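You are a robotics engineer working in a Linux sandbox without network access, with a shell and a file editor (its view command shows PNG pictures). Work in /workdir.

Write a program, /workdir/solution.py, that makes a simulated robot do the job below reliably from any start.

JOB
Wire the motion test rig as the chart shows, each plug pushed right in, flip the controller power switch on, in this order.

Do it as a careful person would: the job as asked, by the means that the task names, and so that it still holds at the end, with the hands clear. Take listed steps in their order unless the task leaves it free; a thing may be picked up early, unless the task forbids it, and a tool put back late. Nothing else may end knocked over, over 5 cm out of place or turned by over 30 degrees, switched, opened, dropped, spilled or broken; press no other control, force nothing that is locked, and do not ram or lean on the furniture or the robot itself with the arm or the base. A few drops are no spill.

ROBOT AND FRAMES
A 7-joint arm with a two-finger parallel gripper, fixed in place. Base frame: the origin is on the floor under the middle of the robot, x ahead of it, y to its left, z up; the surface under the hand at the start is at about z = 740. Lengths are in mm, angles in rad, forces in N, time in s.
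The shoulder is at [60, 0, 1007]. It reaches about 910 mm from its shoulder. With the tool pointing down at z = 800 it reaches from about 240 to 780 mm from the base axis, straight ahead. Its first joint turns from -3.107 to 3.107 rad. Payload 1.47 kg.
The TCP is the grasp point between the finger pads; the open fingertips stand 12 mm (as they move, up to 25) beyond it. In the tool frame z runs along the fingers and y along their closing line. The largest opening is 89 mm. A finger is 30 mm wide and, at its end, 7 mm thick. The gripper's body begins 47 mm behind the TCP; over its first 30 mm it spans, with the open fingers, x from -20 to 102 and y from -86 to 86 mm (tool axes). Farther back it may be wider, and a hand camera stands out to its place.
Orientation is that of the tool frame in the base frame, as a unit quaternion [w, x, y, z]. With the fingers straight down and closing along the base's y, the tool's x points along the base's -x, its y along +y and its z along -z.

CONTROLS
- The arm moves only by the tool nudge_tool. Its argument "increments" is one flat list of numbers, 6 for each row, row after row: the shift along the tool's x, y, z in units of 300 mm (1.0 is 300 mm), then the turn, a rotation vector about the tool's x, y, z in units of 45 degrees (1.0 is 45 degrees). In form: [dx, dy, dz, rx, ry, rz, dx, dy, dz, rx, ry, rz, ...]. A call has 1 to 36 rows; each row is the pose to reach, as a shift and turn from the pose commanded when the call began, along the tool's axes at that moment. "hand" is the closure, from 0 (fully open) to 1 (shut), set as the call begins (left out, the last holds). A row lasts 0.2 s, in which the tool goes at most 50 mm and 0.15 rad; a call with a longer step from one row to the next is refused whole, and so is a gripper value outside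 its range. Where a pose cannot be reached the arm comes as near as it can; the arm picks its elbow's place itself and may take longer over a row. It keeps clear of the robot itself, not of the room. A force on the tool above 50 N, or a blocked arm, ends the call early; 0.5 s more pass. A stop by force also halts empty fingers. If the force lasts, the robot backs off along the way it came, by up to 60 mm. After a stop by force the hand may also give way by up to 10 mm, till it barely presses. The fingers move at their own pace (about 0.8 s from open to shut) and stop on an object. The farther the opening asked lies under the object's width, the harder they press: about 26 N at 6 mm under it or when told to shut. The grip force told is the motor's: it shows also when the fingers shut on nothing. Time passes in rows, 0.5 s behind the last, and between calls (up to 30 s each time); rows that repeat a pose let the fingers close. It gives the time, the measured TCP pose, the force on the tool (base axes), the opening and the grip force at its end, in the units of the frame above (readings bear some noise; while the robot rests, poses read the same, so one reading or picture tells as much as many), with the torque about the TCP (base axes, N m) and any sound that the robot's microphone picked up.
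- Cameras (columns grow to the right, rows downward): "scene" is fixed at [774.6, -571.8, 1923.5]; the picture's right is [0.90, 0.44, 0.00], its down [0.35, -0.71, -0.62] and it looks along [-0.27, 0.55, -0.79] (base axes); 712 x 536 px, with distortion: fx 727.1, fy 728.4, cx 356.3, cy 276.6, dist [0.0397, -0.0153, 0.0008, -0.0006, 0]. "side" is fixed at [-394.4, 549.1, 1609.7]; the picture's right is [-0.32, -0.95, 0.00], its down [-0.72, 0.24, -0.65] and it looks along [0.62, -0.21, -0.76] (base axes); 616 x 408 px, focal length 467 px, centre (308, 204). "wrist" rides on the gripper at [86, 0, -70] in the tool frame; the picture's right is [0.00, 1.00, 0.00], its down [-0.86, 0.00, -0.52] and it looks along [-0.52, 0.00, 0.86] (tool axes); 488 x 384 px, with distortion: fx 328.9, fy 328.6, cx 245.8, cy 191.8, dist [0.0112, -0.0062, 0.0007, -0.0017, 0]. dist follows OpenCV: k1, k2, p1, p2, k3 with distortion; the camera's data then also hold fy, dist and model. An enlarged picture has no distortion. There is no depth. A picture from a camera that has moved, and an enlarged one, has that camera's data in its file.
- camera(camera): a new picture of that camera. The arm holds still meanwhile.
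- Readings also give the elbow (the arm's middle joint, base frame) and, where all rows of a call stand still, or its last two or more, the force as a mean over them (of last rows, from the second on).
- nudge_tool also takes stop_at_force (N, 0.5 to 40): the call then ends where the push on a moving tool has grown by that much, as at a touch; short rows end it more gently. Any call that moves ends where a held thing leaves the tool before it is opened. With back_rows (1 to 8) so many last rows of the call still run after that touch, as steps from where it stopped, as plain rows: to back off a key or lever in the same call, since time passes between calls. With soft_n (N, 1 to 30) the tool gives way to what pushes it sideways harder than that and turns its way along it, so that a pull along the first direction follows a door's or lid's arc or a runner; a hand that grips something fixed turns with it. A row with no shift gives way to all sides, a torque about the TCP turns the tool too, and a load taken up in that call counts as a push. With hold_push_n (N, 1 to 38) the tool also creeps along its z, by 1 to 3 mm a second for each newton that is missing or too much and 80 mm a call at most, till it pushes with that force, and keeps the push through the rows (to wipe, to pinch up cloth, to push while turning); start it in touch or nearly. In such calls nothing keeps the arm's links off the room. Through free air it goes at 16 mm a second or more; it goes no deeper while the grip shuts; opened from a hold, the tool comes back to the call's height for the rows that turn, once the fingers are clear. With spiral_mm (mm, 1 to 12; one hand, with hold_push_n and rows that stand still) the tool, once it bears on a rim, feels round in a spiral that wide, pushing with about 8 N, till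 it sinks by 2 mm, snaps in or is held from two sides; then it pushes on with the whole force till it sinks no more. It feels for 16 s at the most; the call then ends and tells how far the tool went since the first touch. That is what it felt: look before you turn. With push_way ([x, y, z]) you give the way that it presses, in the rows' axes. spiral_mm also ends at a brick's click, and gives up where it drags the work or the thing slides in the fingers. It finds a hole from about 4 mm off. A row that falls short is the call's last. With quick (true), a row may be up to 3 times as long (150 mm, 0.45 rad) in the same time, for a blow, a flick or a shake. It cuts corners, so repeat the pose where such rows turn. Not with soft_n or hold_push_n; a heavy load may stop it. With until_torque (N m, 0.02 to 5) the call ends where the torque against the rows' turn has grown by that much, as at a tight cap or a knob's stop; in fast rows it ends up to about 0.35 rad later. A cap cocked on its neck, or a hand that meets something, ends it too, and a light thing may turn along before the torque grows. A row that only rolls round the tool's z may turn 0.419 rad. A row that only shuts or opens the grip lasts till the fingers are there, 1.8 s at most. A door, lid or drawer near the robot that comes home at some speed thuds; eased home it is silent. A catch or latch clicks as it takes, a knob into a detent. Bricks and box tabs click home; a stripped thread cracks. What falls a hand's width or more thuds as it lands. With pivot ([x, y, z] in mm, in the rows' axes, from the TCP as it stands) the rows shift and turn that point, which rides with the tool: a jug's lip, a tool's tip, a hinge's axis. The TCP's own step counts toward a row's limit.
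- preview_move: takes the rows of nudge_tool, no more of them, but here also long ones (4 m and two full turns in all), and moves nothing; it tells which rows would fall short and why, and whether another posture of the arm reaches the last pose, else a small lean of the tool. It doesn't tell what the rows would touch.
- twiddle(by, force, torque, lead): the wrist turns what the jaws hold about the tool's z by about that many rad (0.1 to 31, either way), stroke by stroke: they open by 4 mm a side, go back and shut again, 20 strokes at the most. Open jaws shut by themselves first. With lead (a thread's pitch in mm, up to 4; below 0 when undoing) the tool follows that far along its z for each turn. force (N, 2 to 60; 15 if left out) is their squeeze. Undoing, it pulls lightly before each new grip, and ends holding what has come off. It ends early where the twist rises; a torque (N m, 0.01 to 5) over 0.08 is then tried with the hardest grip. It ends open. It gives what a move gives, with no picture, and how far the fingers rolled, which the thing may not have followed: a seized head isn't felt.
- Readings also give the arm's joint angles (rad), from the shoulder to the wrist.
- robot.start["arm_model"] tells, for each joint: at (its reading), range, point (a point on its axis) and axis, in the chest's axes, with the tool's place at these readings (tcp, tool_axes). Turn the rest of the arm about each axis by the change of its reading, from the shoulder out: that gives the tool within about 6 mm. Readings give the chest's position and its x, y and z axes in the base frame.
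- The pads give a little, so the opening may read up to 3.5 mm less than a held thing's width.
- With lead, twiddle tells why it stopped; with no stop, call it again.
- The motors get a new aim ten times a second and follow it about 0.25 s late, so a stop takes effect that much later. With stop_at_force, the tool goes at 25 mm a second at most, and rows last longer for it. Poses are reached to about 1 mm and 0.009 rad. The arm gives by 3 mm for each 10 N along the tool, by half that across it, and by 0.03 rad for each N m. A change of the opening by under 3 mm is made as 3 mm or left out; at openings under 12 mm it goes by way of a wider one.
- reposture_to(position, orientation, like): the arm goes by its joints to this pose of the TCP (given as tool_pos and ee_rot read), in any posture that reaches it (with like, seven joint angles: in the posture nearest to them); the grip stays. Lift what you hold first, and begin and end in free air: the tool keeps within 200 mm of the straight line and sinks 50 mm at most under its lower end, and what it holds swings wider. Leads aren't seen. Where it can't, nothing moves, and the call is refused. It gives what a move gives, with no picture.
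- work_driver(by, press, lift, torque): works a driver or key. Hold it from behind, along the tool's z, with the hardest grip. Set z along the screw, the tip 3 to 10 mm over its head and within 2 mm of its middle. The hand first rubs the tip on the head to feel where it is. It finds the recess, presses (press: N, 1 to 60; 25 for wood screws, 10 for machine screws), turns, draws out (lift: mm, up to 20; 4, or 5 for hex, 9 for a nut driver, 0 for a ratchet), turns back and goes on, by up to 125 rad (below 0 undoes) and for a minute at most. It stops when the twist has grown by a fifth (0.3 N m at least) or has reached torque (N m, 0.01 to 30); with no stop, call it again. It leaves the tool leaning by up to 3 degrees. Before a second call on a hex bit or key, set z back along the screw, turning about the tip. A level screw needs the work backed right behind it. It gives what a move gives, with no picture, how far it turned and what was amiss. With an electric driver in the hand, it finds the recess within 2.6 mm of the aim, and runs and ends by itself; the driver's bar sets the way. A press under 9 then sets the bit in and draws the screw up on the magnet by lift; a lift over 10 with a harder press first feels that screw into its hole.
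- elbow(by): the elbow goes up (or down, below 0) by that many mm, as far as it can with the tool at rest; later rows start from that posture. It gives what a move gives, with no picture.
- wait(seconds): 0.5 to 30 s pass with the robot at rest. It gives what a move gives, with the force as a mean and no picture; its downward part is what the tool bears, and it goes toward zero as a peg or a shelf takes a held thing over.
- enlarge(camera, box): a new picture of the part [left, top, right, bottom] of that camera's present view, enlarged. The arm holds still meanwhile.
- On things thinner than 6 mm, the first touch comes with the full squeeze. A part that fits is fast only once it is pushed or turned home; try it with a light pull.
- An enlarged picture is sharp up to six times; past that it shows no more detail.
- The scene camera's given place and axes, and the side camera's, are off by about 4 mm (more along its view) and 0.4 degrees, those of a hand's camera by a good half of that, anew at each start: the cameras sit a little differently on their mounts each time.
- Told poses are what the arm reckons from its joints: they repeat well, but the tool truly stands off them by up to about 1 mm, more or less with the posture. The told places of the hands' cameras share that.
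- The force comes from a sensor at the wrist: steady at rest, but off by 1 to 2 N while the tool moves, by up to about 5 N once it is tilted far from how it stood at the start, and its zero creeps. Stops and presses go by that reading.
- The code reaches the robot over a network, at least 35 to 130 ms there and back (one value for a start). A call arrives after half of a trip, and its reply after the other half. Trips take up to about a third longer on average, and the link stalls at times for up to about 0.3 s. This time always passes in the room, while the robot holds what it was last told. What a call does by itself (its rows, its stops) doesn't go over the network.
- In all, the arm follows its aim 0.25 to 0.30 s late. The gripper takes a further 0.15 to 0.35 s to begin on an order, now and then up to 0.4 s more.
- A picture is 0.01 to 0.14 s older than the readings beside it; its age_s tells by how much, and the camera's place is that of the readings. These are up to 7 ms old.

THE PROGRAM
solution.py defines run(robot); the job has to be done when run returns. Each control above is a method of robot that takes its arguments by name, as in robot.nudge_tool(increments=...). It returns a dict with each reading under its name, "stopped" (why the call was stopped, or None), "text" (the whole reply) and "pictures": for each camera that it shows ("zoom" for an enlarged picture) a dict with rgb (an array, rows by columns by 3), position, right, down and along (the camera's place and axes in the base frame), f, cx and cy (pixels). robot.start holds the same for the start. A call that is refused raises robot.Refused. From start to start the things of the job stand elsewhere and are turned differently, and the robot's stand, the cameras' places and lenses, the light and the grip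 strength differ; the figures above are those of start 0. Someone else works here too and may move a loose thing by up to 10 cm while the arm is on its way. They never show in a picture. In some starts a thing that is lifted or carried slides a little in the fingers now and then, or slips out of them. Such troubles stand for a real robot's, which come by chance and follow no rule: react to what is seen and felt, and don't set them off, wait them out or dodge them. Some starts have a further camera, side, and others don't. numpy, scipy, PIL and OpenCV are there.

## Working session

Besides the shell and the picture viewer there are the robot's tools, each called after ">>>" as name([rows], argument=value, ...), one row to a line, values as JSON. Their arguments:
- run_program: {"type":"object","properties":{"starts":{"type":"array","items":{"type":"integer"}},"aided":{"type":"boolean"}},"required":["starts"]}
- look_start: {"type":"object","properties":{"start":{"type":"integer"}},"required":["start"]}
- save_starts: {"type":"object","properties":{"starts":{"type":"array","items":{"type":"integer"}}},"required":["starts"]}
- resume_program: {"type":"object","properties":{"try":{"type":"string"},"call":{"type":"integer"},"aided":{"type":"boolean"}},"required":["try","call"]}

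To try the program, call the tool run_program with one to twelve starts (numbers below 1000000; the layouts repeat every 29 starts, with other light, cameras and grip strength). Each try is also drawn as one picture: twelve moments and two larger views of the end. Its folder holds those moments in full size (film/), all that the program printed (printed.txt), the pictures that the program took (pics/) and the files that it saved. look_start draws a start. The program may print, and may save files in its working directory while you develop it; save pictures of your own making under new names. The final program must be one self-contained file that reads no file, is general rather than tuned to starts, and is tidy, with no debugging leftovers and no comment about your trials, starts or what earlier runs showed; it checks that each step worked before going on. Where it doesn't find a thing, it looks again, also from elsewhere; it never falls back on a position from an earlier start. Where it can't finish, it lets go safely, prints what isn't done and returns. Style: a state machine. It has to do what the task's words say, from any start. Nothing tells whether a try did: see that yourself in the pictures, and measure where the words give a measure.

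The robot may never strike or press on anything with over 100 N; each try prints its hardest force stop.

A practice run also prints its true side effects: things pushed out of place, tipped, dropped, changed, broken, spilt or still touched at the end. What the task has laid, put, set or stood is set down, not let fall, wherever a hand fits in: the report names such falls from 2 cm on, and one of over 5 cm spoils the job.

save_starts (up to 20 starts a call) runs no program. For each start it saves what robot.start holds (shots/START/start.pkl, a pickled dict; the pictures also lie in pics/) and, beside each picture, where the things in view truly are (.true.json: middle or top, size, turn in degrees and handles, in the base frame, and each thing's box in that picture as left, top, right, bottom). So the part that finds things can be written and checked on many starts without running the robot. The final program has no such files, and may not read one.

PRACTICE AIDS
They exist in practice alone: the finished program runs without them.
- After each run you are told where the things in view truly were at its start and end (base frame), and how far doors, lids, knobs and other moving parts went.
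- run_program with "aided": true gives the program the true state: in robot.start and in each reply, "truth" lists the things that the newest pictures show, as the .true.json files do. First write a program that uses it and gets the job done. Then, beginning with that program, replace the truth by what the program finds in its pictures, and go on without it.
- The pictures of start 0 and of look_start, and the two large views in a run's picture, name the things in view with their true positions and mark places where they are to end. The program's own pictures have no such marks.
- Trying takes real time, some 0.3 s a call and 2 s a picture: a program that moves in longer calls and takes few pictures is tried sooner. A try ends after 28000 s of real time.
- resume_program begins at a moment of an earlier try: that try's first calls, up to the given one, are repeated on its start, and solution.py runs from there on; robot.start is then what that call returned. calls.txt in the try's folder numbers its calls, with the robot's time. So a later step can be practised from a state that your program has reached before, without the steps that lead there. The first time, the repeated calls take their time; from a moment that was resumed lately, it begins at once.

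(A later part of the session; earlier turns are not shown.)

```bash
cd /workdir; cat src/40_rig.py src/50_plugs.py src/60_table.py
```

```text
# --------------------------------------------------------------------- rig

@dataclass
class Rig:
    origin: np.ndarray      # on the floor, under the sockets' face, level with the switch
    heading: float          # into the face
    sockets: dict = field(default_factory=dict)

    @property
    def axes(self):
        return np.array([level(self.heading + np.pi / 2), level(self.heading), UP])

    def local(self, points):
        return (np.asarray(points, float) - self.origin) @ self.axes.T

    def world(self, points):
        return self.origin + np.asarray(points, float) @ self.axes

    def u_of(self, socket):
        return self.local(self.sockets[socket])[0]

    def shifted(self, shift):
        return Rig(self.origin + shift, self.heading, {name: point + shift for name, point in self.sockets.items()})


def housings_in(view):
    """Middles of the coloured blobs that are about as big as a device."""
    maps, found = colour_maps(view), []
    for colour in HOUSINGS:
        mask = (maps[colour] > 0.4).astype(np.uint8)
        depth = cv2.distanceTransform(cv2.morphologyEx(mask, cv2.MORPH_CLOSE, np.ones((3, 3))), cv2.DIST_L2, 3)
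        count, labels, stats, middles = cv2.connectedComponentsWithStats((depth > 1.5).astype(np.uint8))
        for k in np.flatnonzero(stats[1:, cv2.CC_STAT_AREA] > 40) + 1:
            point = view.on_level(middles[k], SOCKET_Z)
            scale = (point - view.origin) @ view.axes[2] / view.focal[0]
            if (np.hypot(*point[:2]) < 1100 and 900 < stats[k, cv2.CC_STAT_AREA] * scale ** 2 < 9000
                    and depth[labels == k].max() * scale > 9):
                found.append((colour, point))
    return found


def locate_rig(views):
    """A first idea of the rig's place, from the row of coloured devices."""
    blobs = [blob for view in views for blob in housings_in(view)]
    best, best_score = None, 0
    for (c0, p0), (c1, p1) in itertools.permutations(blobs, 2):
        span = HOUSINGS[c1] - HOUSINGS[c0]
        if span < 300 or abs(np.linalg.norm(p1 - p0) - span) > 50:
            continue
        left = unit(p1 - p0)
        zero = (p0 + p1 - left * (HOUSINGS[c0] + HOUSINGS[c1])) / 2
        agree = [(c, p) for c, p in blobs if np.linalg.norm(zero + left * HOUSINGS[c] - p) < 40]
        colours = len({c for c, _ in agree})
        if colours >= 3 and np.cross(zero, left)[2] > 0 and 100 * colours + len(agree) > best_score:
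            best, best_score = agree, 100 * colours + len(agree)
    if best is None:
        return None
    left, zero = np.polyfit([HOUSINGS[c] for c, _ in best], [p for _, p in best], 1)
    heading = np.arctan2(left[1], left[0]) - np.pi / 2
    return Rig(at_height(zero - 18 * level(heading), 0), heading)


def trace_plate(view, image, middle, rig):
    """The middle of a socket's white plate from its four edges, or None."""
    left = rig.axes[0]
    spread = np.linspace(-0.75, 0.75, 7)[:, None]
    offsets, along, inward = [], [], []
    for across, run, (half, length) in ((left, UP, PLATE_HALF), (UP, left, PLATE_HALF[::-1])):
        for s in (-1, 1):
            offsets.append(s * half * across + spread * length * run)
            along.append(np.tile(run, (len(spread), 1)))
            inward.append(np.tile(-s * across, (len(spread), 1)))
    offsets, along, inward = map(np.vstack, (offsets, along, inward))
    for reach in (3.5, 2.0):
        px, normals = pixel_normals(view, middle + offsets, along, inward)
        rise, slope = strongest_rise(image, px, normals, reach)
        design = np.column_stack([normals, np.abs(inward[:, 2]), 1 - np.abs(inward[:, 2])])
        fit = np.linalg.lstsq(design, rise, rcond=None)[0]
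        middle = view.on_level(view.project(middle) + fit[:2], SOCKET_Z)
    if np.std(rise - design @ fit) > 0.35 or np.abs(fit[2:]).max() > 1.2 or slope.min() < 2:
        return None
    return middle


def plates_in(view, rig):
    """Middles of the socket plates that show whole in this picture."""
    image = view.rgb.min(-1).astype(np.float32)
    u, z = np.meshgrid(np.arange(-340.0, 440.0), np.arange(-45.0, 45.0))
    face = rig.world(np.stack([u, np.zeros_like(u), SOCKET_Z + z], -1))
    flat = view.sample(image, face)
    tu, tz = np.abs(np.meshgrid(np.arange(-17, 18), np.arange(-13, 14)))
    plate = (tu <= PLATE_HALF[0]) & (tz <= PLATE_HALF[1])
    match = np.max([cv2.matchTemplate(flat, cv2.GaussianBlur((plate & ~hole).astype(np.float32), (0, 0), 1.0),
                                      cv2.TM_CCOEFF_NORMED)
                    for hole in (np.hypot(tu, tz) < 3.5, (tu < 7) & (tz < 6))], 0)
    found = []
    for row, column in np.argwhere((match > 0.6) & (match == ndimage.maximum_filter(match, 21))):
        point = face[row + 13, column + 17]
        if view.shows(point, 25):
            middle = trace_plate(view, image, view.on_level(view.project(point), SOCKET_Z), rig)
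            if middle is not None:
                found.append(middle)
    return found


def measure_rig(views, rough):
    """The rig with those of its sockets that these pictures show, or None."""
    seen = [(point, view) for view in views for point in plates_in(view, rough)]
    if len(seen) < 5:
        return None
    local = rough.local([point for point, _ in seen])
    slope = np.median([(a[1] - b[1]) / (a[0] - b[0]) for a, b in itertools.combinations(local, 2)
                       if abs(a[0] - b[0]) > 60] or [0.0])
    depth = np.median(local[:, 1] - slope * local[:, 0])
    in_row = np.abs(local[:, 1] - slope * local[:, 0] - depth) < 4
    if np.ptp(local[in_row, 0]) > 100:
        slope, depth = np.polyfit(local[in_row, 0], local[in_row, 1], 1)
    rig = Rig(rough.world([0, depth, 0]), rough.heading - np.arctan(slope))
    seen = [item for item, keep in zip(seen, in_row) if keep]
    us = rig.local([point for point, _ in seen])[:, 0]
    controller = np.array([ends[0][1] for ends in CHART.values()])
    shifts = np.arange(-40, 40, 0.5)
    misfit = [np.minimum(np.abs(controller[:, None] + s - us).min(1), 6).sum() for s in shifts]
    shift = shifts[np.argmin(misfit)]
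    rig.origin, us = rig.world([shift, 0, 0]), us - shift
    for number, (name, about) in enumerate(end for ends in CHART.values() for end in ends):
        near = [seen[k] for k in np.flatnonzero(np.abs(us - about) < (20 if number % 2 else 5))]
        if near:
            weights = [np.linalg.norm(point - view.origin) ** -6 for point, view in near]
            rig.sockets[name] = np.average([point for point, _ in near], 0, weights)
    return rig


# ------------------------------------------------------------------- plugs

@dataclass
class Plug:
    """A plug lying on the table."""
    colour: str
    face: np.ndarray
    heading: float
    score: float = 1.0

    @property
    def middle(self):
        return self.face - level(self.heading) * PLUG_LENGTH / 2

    def local(self, points):
        return (points - self.face) @ turn(UP, self.heading)


@functools.lru_cache(maxsize=None)
def plug_corners(colour):
    """The corners of what shows in the plug's colour: a square tip hides the
    lower front, and white shows only where the light falls."""
    half = np.array([PLUG_LENGTH, PLUG_WIDTH[colour], PLUG_HEIGHT]) / 2
    return np.array([(half - PLUG_CHAMFER * (1 - keep)) * (x, y, z) - [half[0], 0, 0]
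                     for x, y, z in itertools.product((-1, 1), repeat=3) for keep in np.eye(3)
                     if z > 0 or not (colour == "white" or (colour in SQUARE_TIPPED and x > 0 and keep[0]))])


def plug_outline(view, colour, face, axes, count=40):
    """Points of the body that make its outline in this picture, their pixels,
    and the outward normals there."""
    corners = face + plug_corners(colour) @ axes.T
    px = view.project(corners)
    ring = ConvexHull(px).vertices
    ring = np.r_[ring, ring[0]]
    sides = np.diff(px[ring], axis=0)
    lengths = np.linalg.norm(sides, axis=1)
    run = np.r_[0, np.cumsum(lengths)]
    at = (np.arange(count) + 0.5) / count * run[-1]
    points = np.column_stack([np.interp(at, run, corners[ring, k]) for k in range(3)])
    normals = (sides[:, ::-1] * [1, -1] / lengths[:, None])[np.searchsorted(run, at) - 1]
    return points, view.project(points), normals


def values_at(image, px):
    px = np.asarray(px, np.float32)
    flat = px.reshape(-1, px.shape[-2], 2)
    return cv2.remap(image, flat[..., 0], flat[..., 1], cv2.INTER_LINEAR).reshape(px.shape[:-1] + image.shape[2:])


def plug_likeness(view, mask, bare, colour, face, axes, shifts):
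    """How well the colour mask shows a plug with no cord at its tip and a sleeve,
    not bare table, behind it; for each shift in pixels."""
    points, px, normals = plug_outline(view, colour, face, axes)
    scale = view.focal[0] / ((face - view.origin) @ view.axes[2])
    local = (points - face) @ axes
    clear = (local[:, 0] > 4 - PLUG_LENGTH) | (np.abs(local[:, 1]) > 6)

    def mean(pixels, image=mask):
        return values_at(image, pixels + shifts[:, None]).mean(1)

    def on_axis(*xs, ys=(-1.8, 0, 1.8)):
        return view.project(face + np.array([(x, y, 0) for x in xs for y in ys]) @ axes.T)

    body = np.minimum(mean(px - 2.2 * scale * normals), mean(on_axis(-6, -12, -18)))
    around = mean((px + 2.6 * scale * normals)[clear])
    rear = -PLUG_LENGTH - SLEEVE_LENGTH
    return (body - around + 0.4 * (mean(on_axis(rear + 3, rear, rear - 2)) - mean(on_axis(6, 9, 12, 17)))
            - 0.6 * mean(on_axis(rear + 5, rear + 3, ys=(-2.8, 2.8)), bare))


def fit_outline(view, mask, colour, face, heading):
    """Shift and turn the plug so that its outline meets the mask's edge."""
    for reach in (3.0, 1.5, 1.2):
        axes = turn(UP, heading)
        points, px, normals = plug_outline(view, colour, face, axes, 64)
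        scale = view.focal[0] / ((face - view.origin) @ view.axes[2])
        offset, slope = strongest_rise(mask, px, -normals, max(reach * scale, 1.5))
        weight = np.clip(slope / max(np.percentile(slope, 70), 1e-3), 0, 1) ** 2
        middle = face - axes[:, 0] * PLUG_LENGTH / 2
        ways = [axes[:, 0], axes[:, 1], np.cross(UP, points - middle) / 10]
        design = np.column_stack([((view.project(points + way) - px) * normals).sum(1)
                                  for way in ways] + [np.full(len(px), scale)]) / scale
        fit = least_squares(lambda x: np.r_[weight * (design @ x + offset / scale), 0.1 * x],
                            np.zeros(4), loss="cauchy", f_scale=0.4).x
        heading += fit[2] / 10
        face = middle + axes[:, :2] @ fit[:2] + level(heading) * PLUG_LENGTH / 2
    return face, heading


def plugs_in(view, maps, colour, hidden):
    """Plugs of this colour lying on the table, outside the hidden pixels."""
    mask, bare = (np.where(hidden, 0, maps[name]).astype(np.float32) for name in (colour, "table"))
    ground = view.on_level(view.size / 2, LYING_Z)
    scale = view.focal[0] / np.linalg.norm(ground - view.origin)
    thick = cv2.GaussianBlur(mask, (0, 0), 4.5 * scale)
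    peaks = np.argwhere((thick > 0.45) & (thick == cv2.dilate(thick, np.ones((int(8 * scale) * 2 + 1,) * 2))))
    ring = np.array([r * level(a) for r in (26, 34) for a in np.arange(0, 6.28, 0.3)])
    found = []
    for row, column in sorted(peaks, key=lambda p: -thick[p[0], p[1]])[:12]:
        middle = view.on_level([column, row], LYING_Z)
        around = (middle + ring)[view.shows(middle + ring)]
        if len(around) < 20 or values_at(maps["table"], view.project(around)).mean() < 0.25:
            continue
        step = view.focal[0] / ((middle - view.origin) @ view.axes[2])
        shifts = np.array(list(itertools.product(np.arange(-6, 6.1, 1.5) * step, repeat=2)))
        headings = np.arange(0, 2 * np.pi, np.pi / 16)
        scores = np.array([plug_likeness(view, mask, bare, colour, middle + level(h) * PLUG_LENGTH / 2,
                                         turn(UP, h), shifts) for h in headings])
        h, s = np.unravel_index(scores.argmax(), scores.shape)
        if scores[h, s] < 0.55:
            continue
        face = view.on_level([column, row] + shifts[s], LYING_Z) + level(headings[h]) * PLUG_LENGTH / 2
        face, heading = fit_outline(view, mask, colour, face, headings[h])
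        score = plug_likeness(view, mask, bare, colour, face, turn(UP, heading), np.zeros((1, 2)))[0]
        if score > 0.6 and view.shows(face - np.outer([-3, 34], level(heading)), 2).all():
            found.append(Plug(colour, face, wrap(heading), score))
    return found


def distinct(plugs):
    kept = []
    for plug in sorted(plugs, key=lambda p: -p.score):
        if all(np.linalg.norm(plug.middle - other.middle) > 13 for other in kept):
            kept.append(plug)
    return kept


def plug_edges(colour):
    """Points on those of the plug's edges that show from ahead and above,
    and the edges' directions."""
    c, top, lines = PLUG_CHAMFER, PLUG_HEIGHT / 2, []
    length, half_width, half_height = TIPS[colour]
    for s in (-1, 1):
        y, side, tip = s * (PLUG_WIDTH[colour] / 2 - c), s * PLUG_WIDTH[colour] / 2, s * half_width
        lines += [([-PLUG_LENGTH, 0, top - c], [-PLUG_LENGTH, y, top - c], 7), ([-c, 0, top], [-c, y, top], 6),
                  ([0, 0, top - c], [0, y, top - c], 6), ([c - PLUG_LENGTH, y, top], [-c, y, top], 12),
                  ([-c, y, top], [-c, side, top - c], 2), ([0, y, top - c], [-c, side, top - c], 2),
                  ([-c, side, top - c], [-c, side, c - top], 4)]
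        if colour in SQUARE_TIPPED:
            end = length - 3
            lines += [([2, tip, half_height], [end, tip, half_height], 6),
                      ([end, 0, half_height], [end, tip, half_height], 6)]
        else:
            lines += [([0, y, c - top], [-c, side, c - top], 2), ([0, tip + s, c - top], [0, y, c - top], 3),
                      ([length / 2, tip, 0], [length - 2, tip, 0], 5)]
    points = np.vstack([np.linspace(a, b, 2 * n + 1)[1::2] for a, b, n in lines])
    return points, np.vstack([np.tile(unit(np.subtract(b, a)), (n, 1)) for a, b, n in lines])


@dataclass
class Hold:
    """How a plug sits in the hand: its face in the tool frame, and the tool's
    pitch and roll that make it level."""
    face: np.ndarray
    pitch: float
    roll: float = 0.0

    def pose(self, face, heading):
        axes = tool_axes(heading, self.pitch, self.roll)
        return face - axes @ self.face, axes


def fit_held(view, colour, guess):
    """How the plug sits in the hand, searched around the guess, and how plainly
    its edges show there (0 to 1).  A plug that is gripped askew holds the jaws apart."""
    position, axes = view.tool
    points, along = plug_edges(colour)
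    pivot = np.array([-PLUG_LENGTH / 2, 0, 0])
    middle = guess.face + pivot @ tool_axes(0, guess.pitch)
    ray = unit((middle - CAMERA_AT) * [1, 0, 1])
    ways = np.array([np.cross(ray, [0, 1, 0]), ray, [0, 1, 0]])
    shade = np.log(view.rgb.astype(np.float32) + 12)
    skew = (view.opening - PLUG_WIDTH[colour]) / 8

    def slopes(blur):
        smooth = cv2.GaussianBlur(shade, (0, 0), blur)
        return np.dstack([np.gradient(smooth, axis=1), np.gradient(smooth, axis=0)]) * blur

    def merit(field_, shifts, pitch, roll):
        """The edges' contrast; the plug seldom moves along the line of sight without moving across it too."""
        rot = axes @ tool_axes(0, pitch, roll).T
        world = position + axes @ middle + (points - pivot) @ rot.T
        _, normals = pixel_normals(view, world, along @ rot.T, along @ rot.T)
        g = values_at(field_, view.project(world + (shifts @ ways @ axes.T)[:, None]))
        across = np.linalg.norm(g[..., :3] * normals[:, :1] + g[..., 3:] * normals[:, 1:], axis=-1)
        moved = 1.5 + np.abs(shifts[:, 0]) + 8 * abs(pitch - guess.pitch)
        return (across / (across + 0.05)).mean(1) - 0.012 * (shifts[:, 1] / moved) ** 2 - 0.003 * moved

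    coarse, fine = slopes(2.5), slopes(1.3)
    shifts = np.array(list(itertools.product(np.arange(-9, 9, 0.33), (-6, -3, 0, 3, 6), np.arange(-2.4, 2.5, 0.4))))
    tilts = list(itertools.product(guess.pitch + np.arange(-0.6, 0.61, 0.04), (-skew, skew) if skew > 0.04 else (0.0,)))
    grid = np.array([merit(coarse, shifts, *tilt) for tilt in tilts])
    fits = []
    for k in np.argsort(-grid.max(1))[:6]:
        start = np.r_[shifts[grid[k].argmax()], tilts[k]]
        simplex = np.vstack([start, start + np.diag([0.2, 1.0, 0.2, 0.02, 0.02])])
        fits.append(minimize(lambda x: -merit(fine, x[None, :3], *x[3:])[0], start, method="Nelder-Mead",
                             options={"initial_simplex": simplex, "xatol": 0.005, "fatol": 1e-4}))
    best = min(fits, key=lambda fit: fit.fun)
    return Hold(middle + best.x[:3] @ ways - pivot @ tool_axes(0, *best.x[3:]), *best.x[3:]), -best.fun



# ------------------------------------------------------------------- table

# The rig's solid parts: u from, u to, v from, v to, height over the table.
BLOCKS = np.array([
    (-260, 372, 0, 85, 67),                                  # housings
    (-116, -60, 3, 62, 82), (-180, -146, 10, 50, 82),        # fan, end stop
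    (-245, -221, 14, 46, 122), (-10, 10, 12, 48, 90),        # probe, switch
    (231, 277, 7, 55, 108), (319, 365, 7, 55, 108),          # motors
    (245, 263, 20, 42, 126), (333, 351, 20, 42, 126),        # their shafts
    (-220, 380, 110, 400, 270),                              # chart
], float)
CORD_RADIUS = 2.5
CORD_Z = TABLE_Z + CORD_RADIUS
CORD_DROP = ((32, 60, 90, 120, 145), TABLE_Z + np.array([38, 35, 24, 11, 2.5]))    # z by distance from a socket
TRACE_STEP = 6.0
PAD_HALF, PAD_THICKNESS, FINGER_REACH = 15.0, 7.0, 25.3


def corners_of(blocks):
    return (np.column_stack([blocks[:, 0], blocks[:, 2], np.full(len(blocks), TABLE_Z - 50)]),
            np.column_stack([blocks[:, 1], blocks[:, 3], TABLE_Z + blocks[:, 4]]))


def gap_to(blocks, points):
    """How far the nearest of the points stays from the blocks."""
    low, high = corners_of(blocks)
    return np.maximum(low - points[:, None], points[:, None] - high).max(-1).min()


@functools.lru_cache(maxsize=None)
def hand_points(opening):
    """Points on the outside of the hand, in the tool frame."""
    points = []
    for z in np.r_[np.arange(FINGER_REACH, -72, -4), 17]:
        outer = np.interp(-z, [-17.1, -17, 22, 37, 47], [PAD_THICKNESS, 14.5, 17, 37, 51])
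        spread = np.interp(-z, [22, 47], [opening / 2, 7 + opening / 4])
        depth = PAD_HALF if z > -18 else 20
        points += [(x, s * (spread + y), z) for x in np.linspace(-depth, depth, 5)
                   for y in (0, outer / 2, outer) for s in (-1, 1)]
    points += [(s * x, y, z) for x, z in ((25, -48), (32, -62), (38, -76), (55, -86), (55, -120))
               for y in np.linspace(-51, 51, 11) for s in (-1, 1)]
    points += [(x, y, -62) for x in np.linspace(38, 109, 9) for y in (-20, -7, 7, 20)]
    return np.array(points)


def hidden_in(view, rig, blocks):
    """The pixels in which the fingers or the blocks hide the table."""
    rays, origin = view.pixel_rays()[::2, ::2] @ rig.axes.T, rig.local(view.origin)
    hidden = np.zeros(rays.shape[:2], bool)
    for low, high in zip(*corners_of(blocks)):
        low[2] = TABLE_Z + (high[2] - TABLE_Z - 18) * (high[1] <= 0)    # plugs in sockets overhang
        ends = (np.array([low - 1, high + 1]) - origin)[:, None, None] / (rays + 1e-9)
        hidden |= np.maximum(ends.min(0).max(-1), 0) < ends.max(0).min(-1)
    hidden = cv2.resize(hidden.astype(np.uint8), tuple(map(int, view.size)), interpolation=cv2.INTER_NEAREST)
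    position, axes = view.tool
    reach = np.interp(view.opening, [26, 49, 89], [FINGER_REACH, 23, 12.3])
    for s in (-1, 1):
        finger = np.array([(x, s * (view.opening / 2 + y), z) for x in (-PAD_HALF, PAD_HALF)
                           for y, z in ((0, reach), (8, reach), (15, reach - 8), (0, -30), (40, -30))])
        cv2.fillConvexPoly(hidden, cv2.convexHull(view.project(position + finger @ axes.T).astype(np.int32)), 1)
    return hidden > 0


class Table:
    """The loose plugs and the cords, as some pictures show them."""

    def __init__(self, views, rig, filled, mirages=()):
        self.rig, self.filled = rig, list(filled)
        self.blocks = np.vstack([BLOCKS] + [(u - 8, u + 8, -PLUG_LENGTH - SLEEVE_LENGTH, 0, 46)
                                            for u in map(rig.u_of, filled)])
        seen = [(view, colour_maps(view), hidden_in(view, rig, self.blocks)) for view in views]
        self.plugs = distinct(
            plug for view, maps, hidden in seen for colour in CHART for plug in plugs_in(view, maps, colour, hidden)
            if plug.score > 0.95 or all(np.linalg.norm(plug.middle - place) > 15 for place in mirages))
        self.plugs = [plug for colour in CHART for plug in self.plugs_of(colour)[:len(self.open_sockets(colour))]]
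        self.cords = {}
        for colour in CHART:
            points = np.vstack([self.cord_in(*picture, colour) for picture in seen])
            self.cords[colour] = points[np.unique(np.round(points[:, :2] / 2), axis=0, return_index=True)[1]]

    def cord_in(self, view, maps, hidden, colour):
        """Where this colour's pixels are: on the table, on the way down from a socket, or on a plug."""
        near_table = cv2.blur(maps["table"], (2 * int(view.focal[0] / 40) + 1,) * 2) > 0.12
        pixels = np.argwhere((maps[colour] > 0.55) & near_table & ~hidden)[:, ::-1]
        rays = view.rays(pixels)

        def at(z):
            return view.origin + rays * (z - view.origin[2]) / np.minimum(rays[:, 2:], -1e-3)

        points, keep = at(CORD_Z), np.ones(len(rays), bool)
        for socket in set(dict(CHART[colour])).intersection(self.filled):
            hanging, mouth = at(CORD_Z), self.rig.sockets[socket]
            for _ in range(8):
                run = np.linalg.norm((hanging - mouth)[:, :2], axis=1, keepdims=True)
                hanging = (hanging + at(np.interp(run, *CORD_DROP))) / 2
            u, v, _ = self.rig.axes @ (hanging - mouth).T
            below = (abs(u) < -0.6 * v) & (hanging[:, 2] > points[:, 2])
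            points[below] = hanging[below]
        for plug in self.plugs:
            length, half_width, half_height = TIPS[plug.colour]
            x, y, _ = plug.local(at(LYING_Z + half_height / 2)).T
            if plug.colour == colour:
                keep &= (abs(x + PLUG_LENGTH / 2) > PLUG_LENGTH / 2 + 8) | (abs(y) > 12)
            elif colour == "white":    # the metal tips look white too
                keep &= (abs(x - length / 2) > length / 2 + 3) | (abs(y) > half_width + 2)
            on_top = at(CORD_Z + PLUG_HEIGHT)
            x, y, _ = plug.local(on_top).T
            across = (abs(x + PLUG_LENGTH / 2) < PLUG_LENGTH / 2) & (abs(y) < 6.5)
            points[across] = on_top[across]
        return points[keep]

    def fill_in(self, wider, view, without):
        """Add what a wider look has shown beyond this table's one picture."""
        self.plugs += [plug for plug in wider.plugs if plug is not without
                       and all(np.linalg.norm(plug.middle - other.middle) > 13 for other in self.plugs)]
        for colour, points in wider.cords.items():
            self.cords[colour] = np.vstack([self.cords[colour], points[~view.shows(points)]])

    def open_sockets(self, colour):
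        """This lead's empty sockets, from right to left."""
        return [name for name, _ in sorted(CHART[colour], key=lambda end: end[1]) if name not in self.filled]

    def plugs_of(self, colour):
        return [plug for plug in self.plugs if plug.colour == colour]

    def touching(self, first, second):
        """Whether these two cords cross or lie against each other."""
        a, b = (self.cords[colour][self.cords[colour][:, 2] < LYING_Z, :2] for colour in (first, second))
        return len(a) > 0 and len(b) > 0 and (distance_matrix(a, b) < 4).any(1).sum() >= 3

    def clearance(self, position, axes, opening, ignore=None):
        """How far the hand stays from the rig and from the plugs."""
        points = position + hand_points(opening) @ axes.T
        gaps = [gap_to(self.blocks, self.rig.local(points)) - 2]
        for plug in self.plugs:
            if plug is not ignore and np.linalg.norm(plug.middle - position) < 100:
                block = np.array([[-PLUG_LENGTH - SLEEVE_LENGTH, TIPS[plug.colour][0], -7.5, 7.5, PLUG_HEIGHT]])
                gaps.append(gap_to(block, plug.local(points) + LYING_Z * UP))
        return min(gaps)

    def cords_at(self, frame, along, across, skip=None, raised=False):
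        """The area of cord on both sides of a frame's axis, within these ranges."""
        count = 0
        for colour, points in self.cords.items():
            if colour != skip:
                x, y, z = frame.local(points).T
                count += ((x > along[0]) & (x < along[1]) & (abs(y) > across[0]) & (abs(y) < across[1])
                          & ((z > 2) | (not raised))).sum()
        return 4 * count

    def trace(self, plug):
        """Places along the plug's cord to its far end, each heading toward the plug."""
        points = self.cords[plug.colour][:, :2]
        points = points[(distance_matrix(points, points) < 6).sum(1) >= 8]
        start = plug.face - level(plug.heading) * (PLUG_LENGTH + SLEEVE_LENGTH) if plug.score > 0.9 else plug.middle
        nodes = np.vstack([start[:2], points])
        gaps = distance_matrix(nodes, nodes)
        effort, before = dijkstra(np.where(gaps < 40, gaps * (1 + gaps / 12), 0), indices=0, return_predecessors=True)
        path = [np.argmax(np.where(np.isfinite(effort), effort, 0))]
        while path[0]:
            path.insert(0, before[path[0]])
        run = np.r_[0, np.cumsum(gaps[path[:-1], path[1:]])]
        line = np.column_stack([np.interp(np.arange(0, run[-1], TRACE_STEP), run, nodes[path, k]) for k in (0, 1)])
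        places = []
        for behind, here, beyond in zip(line, line[2:], line[4:]):
            near = points[np.linalg.norm(points - here, axis=1) < 6]
            places.append(Plug(plug.colour, at_height(near.mean(0) if len(near) else here, LYING_Z),
                               np.arctan2(*(behind - beyond)[::-1]), float(len(near) > 0)))
        return places


def gap_at_socket(view, rig, socket):
    """How far the plug stands out of this socket, or None if it is not there."""
    colour, mouth, axes = SOCKET_COLOUR[socket], rig.sockets[socket], turn(UP, rig.heading)
    mask = np.where(hidden_in(view, rig, BLOCKS[:1]), 0, colour_maps(view)[colour]).astype(np.float32)
    x, y = np.meshgrid(np.arange(-48, -6, 0.25), np.arange(-14, 14.1, 0.25))
    top = view.sample(mask, mouth + np.stack([x, y, np.full_like(x, PLUG_HEIGHT / 2 - PLUG_CHAMFER)], -1) @ axes.T)
    across = y[(top > 0.5) & (abs(x + 21) < 3)]
    if not len(across):
        return None
    flanks = [top[abs(y[:, 0] - np.median(across) - side) < 0.5].mean(0) for side in (-5.3, 5.3)]
    body = np.minimum(*flanks) > 0.5    # wider than the sleeve to both sides
    steps = np.cumsum(body[::-1] - 0.5)[::-1]
    if steps.max() < 4:
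        return None
    return -x[0, steps.argmax()] - PLUG_LENGTH
```

```bash
cd /workdir; cat src/70_plan.py
```

```text
# ---------------------------------------------------------------- planning

CARRY_Z = SOCKET_Z + 13.0
CARRY_V = -85.0
CORD_SPAN = 320.0    # how far a cord reaches without strain
SLIDES = (30, 50, 75, 100, 130)
FINGERTIPS = (-PAD_HALF - 2, PAD_HALF + 2), (-1, PAD_THICKNESS + 2)    # the room that they need, shut
PITCHES = (0.0, 0.12, 0.22, 0.34)
WAYS_TO_GRASP = (    # opening, setback, lift, cost
    (26, 5, 1.8, 0.0), (21, 5, 1.8, 0.3), (21, 11, 1.8, 0.9), (21, -7, 1.8, 0.6),
    (24, 5, 6.0, 1.5), (21, 11, 6.0, 2.4), (21, -7, 6.0, 1.8))


@dataclass
class Grasp:
    """How the hand comes down on a plug or a cord."""
    target: Plug
    pitch: float
    roll: float
    opening: float
    setback: float    # of the pads behind the plug's face
    lift: float       # of the fingertips over the table
    cost: float = 0.0

    @property
    def axes(self):
        return tool_axes(self.target.heading, self.pitch, self.roll)

    @property
    def upward(self):
        return turn(level(self.target.heading), self.roll) @ UP

    @property
    def position(self):
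        axes, outer = self.axes, self.opening / 2 + PAD_THICKNESS
        position = self.target.face - level(self.target.heading) * self.setback - axes @ [PAD_HALF, 0, FINGER_REACH]
        lowest = position[2] + min(axes[2] @ [-PAD_HALF, y, FINGER_REACH] for y in (-outer, outer))
        return position + self.upward * (TABLE_Z + self.lift - lowest) / self.upward[2]


def hold_of(grasp, position):
    return Hold((grasp.target.face - position) @ grasp.axes * [1, 0, 1], grasp.pitch)


def can_insert(kin, rig, socket, hold, margin=0.0):
    position, axes = hold.pose(rig.sockets[socket] + margin * level(rig.heading), rig.heading)
    return (gap_to(BLOCKS, rig.local(position + hand_points(14) @ axes.T)) > 0.3
            and kin.posture(position + 5 * level(rig.heading), axes) is not None)


def cords_in_way(table, grasp):
    """The area of cord that the fingers would land on, pinch or shut in."""
    plug, half = grasp.target, PLUG_WIDTH[grasp.target.colour] / 2
    along, outer = (-grasp.setback - 2 * PAD_HALF - 1, -grasp.setback + 1), grasp.opening / 2 + PAD_THICKNESS + 1
    raised = (table.cords_at(plug, along, (-1, half + 2), raised=True)
              + table.cords_at(plug, along, (half + 2, outer - 3), raised=True) / 3)
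    if grasp.lift > 2 * CORD_RADIUS:
        return raised
    return (raised + table.cords_at(plug, along, (half + 1, half + 9), plug.colour)
            + table.cords_at(plug, along, (half + 9, outer)))


def fits(kin, table, grasp, ignore=None):
    return (table.clearance(grasp.position, grasp.axes, grasp.opening, ignore) > 1
            and kin.posture(grasp.position, grasp.axes) is not None)


def plan_grasp(kin, table, plug, socket, boldness=0, max_roll=0.3):
    """The best way to take this plug, or None; the bolder, the more cord may be in the way.
    A grasp that cannot go on to the socket costs more, as the plug has to be laid down again."""
    away = -np.sign(np.sin(plug.heading - table.rig.heading))
    rolls = [away * roll for roll in (0.0, 0.1, -0.1, 0.2, -0.2, 0.28) if roll <= max_roll]
    grasps = []
    for pitch, (opening, setback, lift, cost) in itertools.product(PITCHES, WAYS_TO_GRASP):
        upright = Grasp(plug, pitch, 0.0, opening, setback, lift)
        direct = can_insert(kin, table.rig, socket, hold_of(upright, upright.position), margin=2.5)
        cords = cords_in_way(table, upright)
        if cords <= 20 + 50 * boldness:
            cost += 2 * pitch + 2.5 * (not direct) + max(cords - 20, 0) / 25
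            grasps += [Grasp(plug, pitch, roll, max(opening, 21 + 5 * abs(roll)), setback, lift - abs(roll),
                             cost + 4 * abs(roll))
                       for roll in rolls if pitch + abs(roll) < (0.23 if lift > 2 * CORD_RADIUS else 0.63)]
    return next((grasp for grasp in sorted(grasps, key=lambda g: g.cost) if fits(kin, table, grasp, plug)), None)


def awkwardness(kin, table, spot, plug):
    """How bad a place on the table is for this plug."""
    u, v, _ = table.rig.local(spot.middle)
    others = [np.linalg.norm(other.middle - spot.middle) for other in table.plugs if other is not plug]
    return (min(table.cords_at(spot, (-45, 15), (-1, 28), plug.colour), 150)
            + 0.5 * min(table.cords_at(spot, (-60, 30), (-1, 42), plug.colour), 100)
            + 3 * max(0, v + 105) + 5 * max(0, -225 - v) + 4 * max(0, 60 - min(others, default=60))
            + 3 * max(0, np.linalg.norm((spot.middle - kin.shoulder)[:2]) - 640))


def overstretch(table, socket, point, length):
    """By how much a point is too far from the lead's plugged-in end for this length of cord."""
    if other_end(socket) not in table.filled:
        return 0.0
    anchor = table.rig.sockets[other_end(socket)] - 45 * level(table.rig.heading)
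    return max(0.0, np.linalg.norm((point - anchor)[:2]) - length)


def presses_on_plug(table, plug):
    """Ways to bear on the plug's top with the shut fingertips."""
    for quarter in range(4):
        long, wide = (PAD_HALF, PAD_THICKNESS)[::-1 if quarter % 2 else 1]
        ends = [s * (long + reach) for s in (-1, 1) for reach in (-3, 1, 4)]
        for x, y in itertools.product([0] + ends, (0, wide - 2, 2 - wide)):
            spot = Plug(plug.colour, plug.middle + turn(UP, plug.heading) @ [x, y, 0],
                        plug.heading + quarter * np.pi / 2)
            if table.cords_at(spot, *FINGERTIPS, raised=True) <= 12:
                cost = 4 * max(0, abs(x) - long + 10) + 2 * abs(y)
                yield Grasp(spot, 0.0, 0.0, 0, -PAD_HALF, PLUG_HEIGHT - 3, cost), 0


def presses_on_cord(table, plug):
    """Ways to bear on the plug's cord, each with the length from there to the plug."""
    for count, place in list(enumerate(table.trace(plug)))[2:40:2]:
        span = 32 + count * TRACE_STEP
        for aside, half_turn in itertools.product((0, 4, -4), (0, np.pi)):
            spot = Plug(plug.colour, place.face + aside * level(place.heading + np.pi / 2), place.heading + half_turn)
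            if place.score and table.cords_at(spot, *FINGERTIPS, raised=True) <= 12:
                cost = 60 + 0.3 * span + 5 * abs(aside) + 2 * table.cords_at(spot, *FINGERTIPS, plug.colour)
                yield Grasp(spot, 0.0, 0.0, 0, -PAD_HALF, 1.5, cost), span


def slid(plug, press, span, shift):
    """Where the plug comes to lie, or None if its cord would only be straightened."""
    if not span:
        return Plug(plug.colour, plug.face + shift, plug.heading)
    goal = press.target.face + shift
    trail = plug.middle - goal
    if np.linalg.norm(trail) < span + 15:
        return None
    return Plug(plug.colour, goal + (span + PLUG_LENGTH / 2) * unit(trail), np.arctan2(trail[1], trail[0]))


def plan_slide(kin, table, plug, socket, earlier):
    """Where to bear on the plug or its cord and by how much to slide it, in
    another way than the earlier ones; or None."""
    presses, options = [], []
    for kind, count in ((presses_on_plug, 6 if plug.score > 0.8 else 0), (presses_on_cord, 24)):
        ranked = sorted(kind(table, plug), key=lambda p: p[0].cost + 3 * abs(kin.spin(plug.face, p[0].axes)))
        presses += itertools.islice((p for p in ranked if fits(kin, table, p[0], None if p[1] else plug)), count)
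    for (press, span), heading, length in itertools.product(presses, np.arange(0, 6.28, np.pi / 8), SLIDES):
        shift = length * level(heading)
        after, goal = slid(plug, press, span, shift), press.target.face + shift
        if after is None or not -262 < table.rig.local(goal)[1] < -70:
            continue
        track = np.array([plug.middle, after.middle])
        bumped = sum(distance_to_path(other.middle, track) < min(26, np.linalg.norm(other.middle - plug.middle) - 1)
                     for other in table.plugs if other is not plug)
        swept = table.cords_at(Plug(plug.colour, press.target.face, heading), (0, length + 15), (-1, 16), plug.colour)
        repeated = sum(np.linalg.norm(old.position - press.position) < 20 and unit(way) @ unit(shift) > 0.6
                       for old, way in earlier)
        options.append((press.cost + 0.5 * length + 0.4 * swept + 150 * (bumped + repeated)
                        + awkwardness(kin, table, after, plug)
                        + 10 * overstretch(table, socket, goal, CORD_SPAN - 40 - span), press, shift))
    for _, press, shift in sorted(options, key=lambda option: option[0]):
        track = press.position + 3 * UP + np.outer(np.linspace(0, 1, 7), shift)
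        if (all(table.clearance(point, press.axes, 0, plug) > 1 for point in track)
                and kin.posture(track[-1], press.axes) is not None):
            return press, shift
    return None


def free_spot(kin, table, plug, hold, socket):
    """Where on the table the held plug can be laid down and taken again easily."""
    rig, best, best_cost = table.rig, plug, np.inf
    u = rig.local(plug.face)[0]
    for du, v in itertools.product(range(-120, 121, 20), range(-220, -90, 15)):
        spot = Plug(plug.colour, rig.world([u + du, v, LYING_Z]), plug.heading)
        cost = (awkwardness(kin, table, spot, plug) + 0.5 * np.linalg.norm(spot.face - plug.face)
                + 0.2 * np.linalg.norm(spot.face - rig.sockets[socket])
                + 10 * overstretch(table, socket, spot.face, CORD_SPAN - 30))
        if cost < best_cost:
            pose = hold.pose(spot.face, spot.heading)
            if table.clearance(*pose, 26, plug) > 1 and kin.posture(*pose) is not None:
                best, best_cost = spot, cost
    return best


def plan_turn_over(kin, rig, socket, hold):
    """For a plug on edge: a place some way from its lead's other socket, the way on from there,
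    the plug's heading across that way, and its rolled holds in the air and at the table."""
    far = other_end(socket)
    side, plans = np.sign(rig.u_of(far) - rig.u_of(socket)), []
    for slant, pitch in itertools.product((0.45, 0.7, 0.25), (0.0, 0.25)):
        heading = rig.heading - slant * side
        away = -side * level(heading + np.pi / 2)
        top = at_height(rig.sockets[far] - 45 * level(rig.heading) + 215 * away, TABLE_Z + 130)
        bent, laid = (Hold(hold.face, pitch, roll * side) for roll in (1.2, 0.95))
        poses = bent.pose(top, heading), bent.pose(top + 110 * away, heading), laid.pose(top - 115 * UP, heading)
        postures = [kin.posture(*pose) for pose in poses]
        plans.append((sum(joints is not None and joints[5] > 0.3 for joints in postures),
                      (top, away, heading, bent, laid)))
    return max(plans, key=lambda plan: plan[0])[1]


def other_end(socket):
    return next(name for name, _ in CHART[SOCKET_COLOUR[socket]] if name != socket)


def pairings(table):
    """Loose plugs with the sockets they should go to: a lead's left end to its
    left socket, so that the cord does not cross itself.  A plug that was not
    seen is looked for where its cord ends."""
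    rig, pairs = table.rig, []
    for colour in CHART:
        sockets, plugs = table.open_sockets(colour), table.plugs_of(colour)
        known = plugs or [Plug(colour, rig.sockets[name], rig.heading)
                          for name, _ in CHART[colour] if name not in sockets]
        if known and len(plugs) < len(sockets):
            plugs += [Plug(colour, end.face - 30 * level(end.heading), end.heading + np.pi, 0.0)
                      for end in table.trace(known[0])[-1:]]
        pairs += zip(sorted(plugs, key=lambda plug: rig.local(plug.middle)[0]), sockets)
    return pairs


def distance_to_path(point, path):
    a, run = path[:-1], np.diff(path, axis=0)
    k = np.clip(((point - a) * run).sum(1) / ((run ** 2).sum(1) + 1e-9), 0, 1)
    return np.linalg.norm(a + k[:, None] * run - point, axis=1).min()


def crosses(first, second):
    def side(a, b, c):
        return (b[0] - a[0]) * (c[1] - a[1]) > (b[1] - a[1]) * (c[0] - a[0])

    return any(side(a, b, c) != side(a, b, d) and side(c, d, a) != side(c, d, b)
               for a, b in zip(first, first[1:]) for c, d in zip(second, second[1:]))


class Forecast:
    """A rough idea, in u and v, of how the cords will come to lie: for finding
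    the order in which the leads hamper each other least."""

    def __init__(self, table, pairs):
        self.rig, self.filled = table.rig, frozenset(table.filled)
        self.lying = {name: self.rig.local(plug.middle)[:2] for plug, name in pairs}
        self.tangles = [set(pair) for pair in itertools.combinations(CHART, 2) if table.touching(*pair)]
        self.hampers, self.least = functools.cache(self.hampers), functools.cache(self.least)

    def anchor(self, socket):
        """Where a socket's cord comes down to the table."""
        return np.array([self.rig.u_of(socket), -100.0])

    def place(self, socket, anchored):
        """Where this socket's plug lies; plugging in its other end may draw it along."""
        place, anchor = self.lying[socket], self.anchor(other_end(socket))
        if not anchored or other_end(socket) in self.filled:
            return place
        return anchor + unit(place - anchor) * min(np.linalg.norm(place - anchor), CORD_SPAN - 40)

    def cord(self, colour, done):
        """A lead's path, with these of its sockets filled."""
        if len(done) == 2:
            b, a = sorted(map(self.rig.u_of, done))
            return np.array([(a, 0), (a - 10, -80), (a - 30, -145), (a - 60, -155), (b + 10, -115), (b, -60), (b, 0)])
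        return np.array([point for name in done for point in (self.anchor(name) * [1, 0], self.anchor(name))]
                        + [self.place(name, bool(done)) for name, _ in CHART[colour]
                           if name in self.lying and name not in done])

    def hampers(self, socket, anchored, colour, done):
        """How much a lead with these sockets filled hampers taking a plug to its socket."""
        own, far, place = SOCKET_COLOUR[socket], other_end(socket), self.place(socket, anchored)
        drawn = [self.lying[far], self.place(far, True)] if far in self.lying and not anchored else []
        in_way = np.interp(place[1], [-125, -90, -60], [0, 3, 8]) * sum(
            np.exp(-((place[0] - self.rig.u_of(name)) / 42) ** 4) for name in done)
        if colour == own and drawn:
            slack = max(0, 230 - np.linalg.norm(drawn[1] - self.anchor(socket)))
            return np.linalg.norm(drawn[1] - drawn[0]) / 250 + slack / np.interp(drawn[1][1], [-110, -60], [100, 33])
        goal = self.anchor(socket) * [1, 0.7]
        if {own, colour} in self.tangles and len(done) < 2:    # a long way drags the loose lead along
            in_way += max(0, np.linalg.norm(place - goal) - 200) / 60
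            if drawn:
                in_way += np.linalg.norm(drawn[1] - drawn[0]) / 150
        if colour == own or not done:
            return in_way
        other = self.cord(colour, done)
        covers = 2.5 * np.exp(-(distance_to_path(place, other[1:]) / 25) ** 2) if len(other) > 2 else 0.0
        cords = self.cord(own, self.filled & {far}), self.cord(own, [far] * anchored)
        hooks = any(crosses(other, cord) for cord in cords) and crosses(other, [place, goal])
        drag = distance_to_path(goal, other)
        return (in_way + covers + 2 * crosses(other, drawn)
                + (5 + drag / 25 if hooks else 0.3) * (len(done) == 1) + (1 + drag / 70) * (hooks and len(done) == 2))

    def cost(self, socket, filled):
        """The hindrance now and later if this socket is filled next."""
        return self.least(filled | {socket}) + sum(
            self.hampers(socket, other_end(socket) in filled, colour, filled.intersection(dict(ends)))
            for colour, ends in CHART.items())

    def least(self, filled):
        return min((self.cost(socket, filled) for socket in self.lying if socket not in filled), default=0.0)
```

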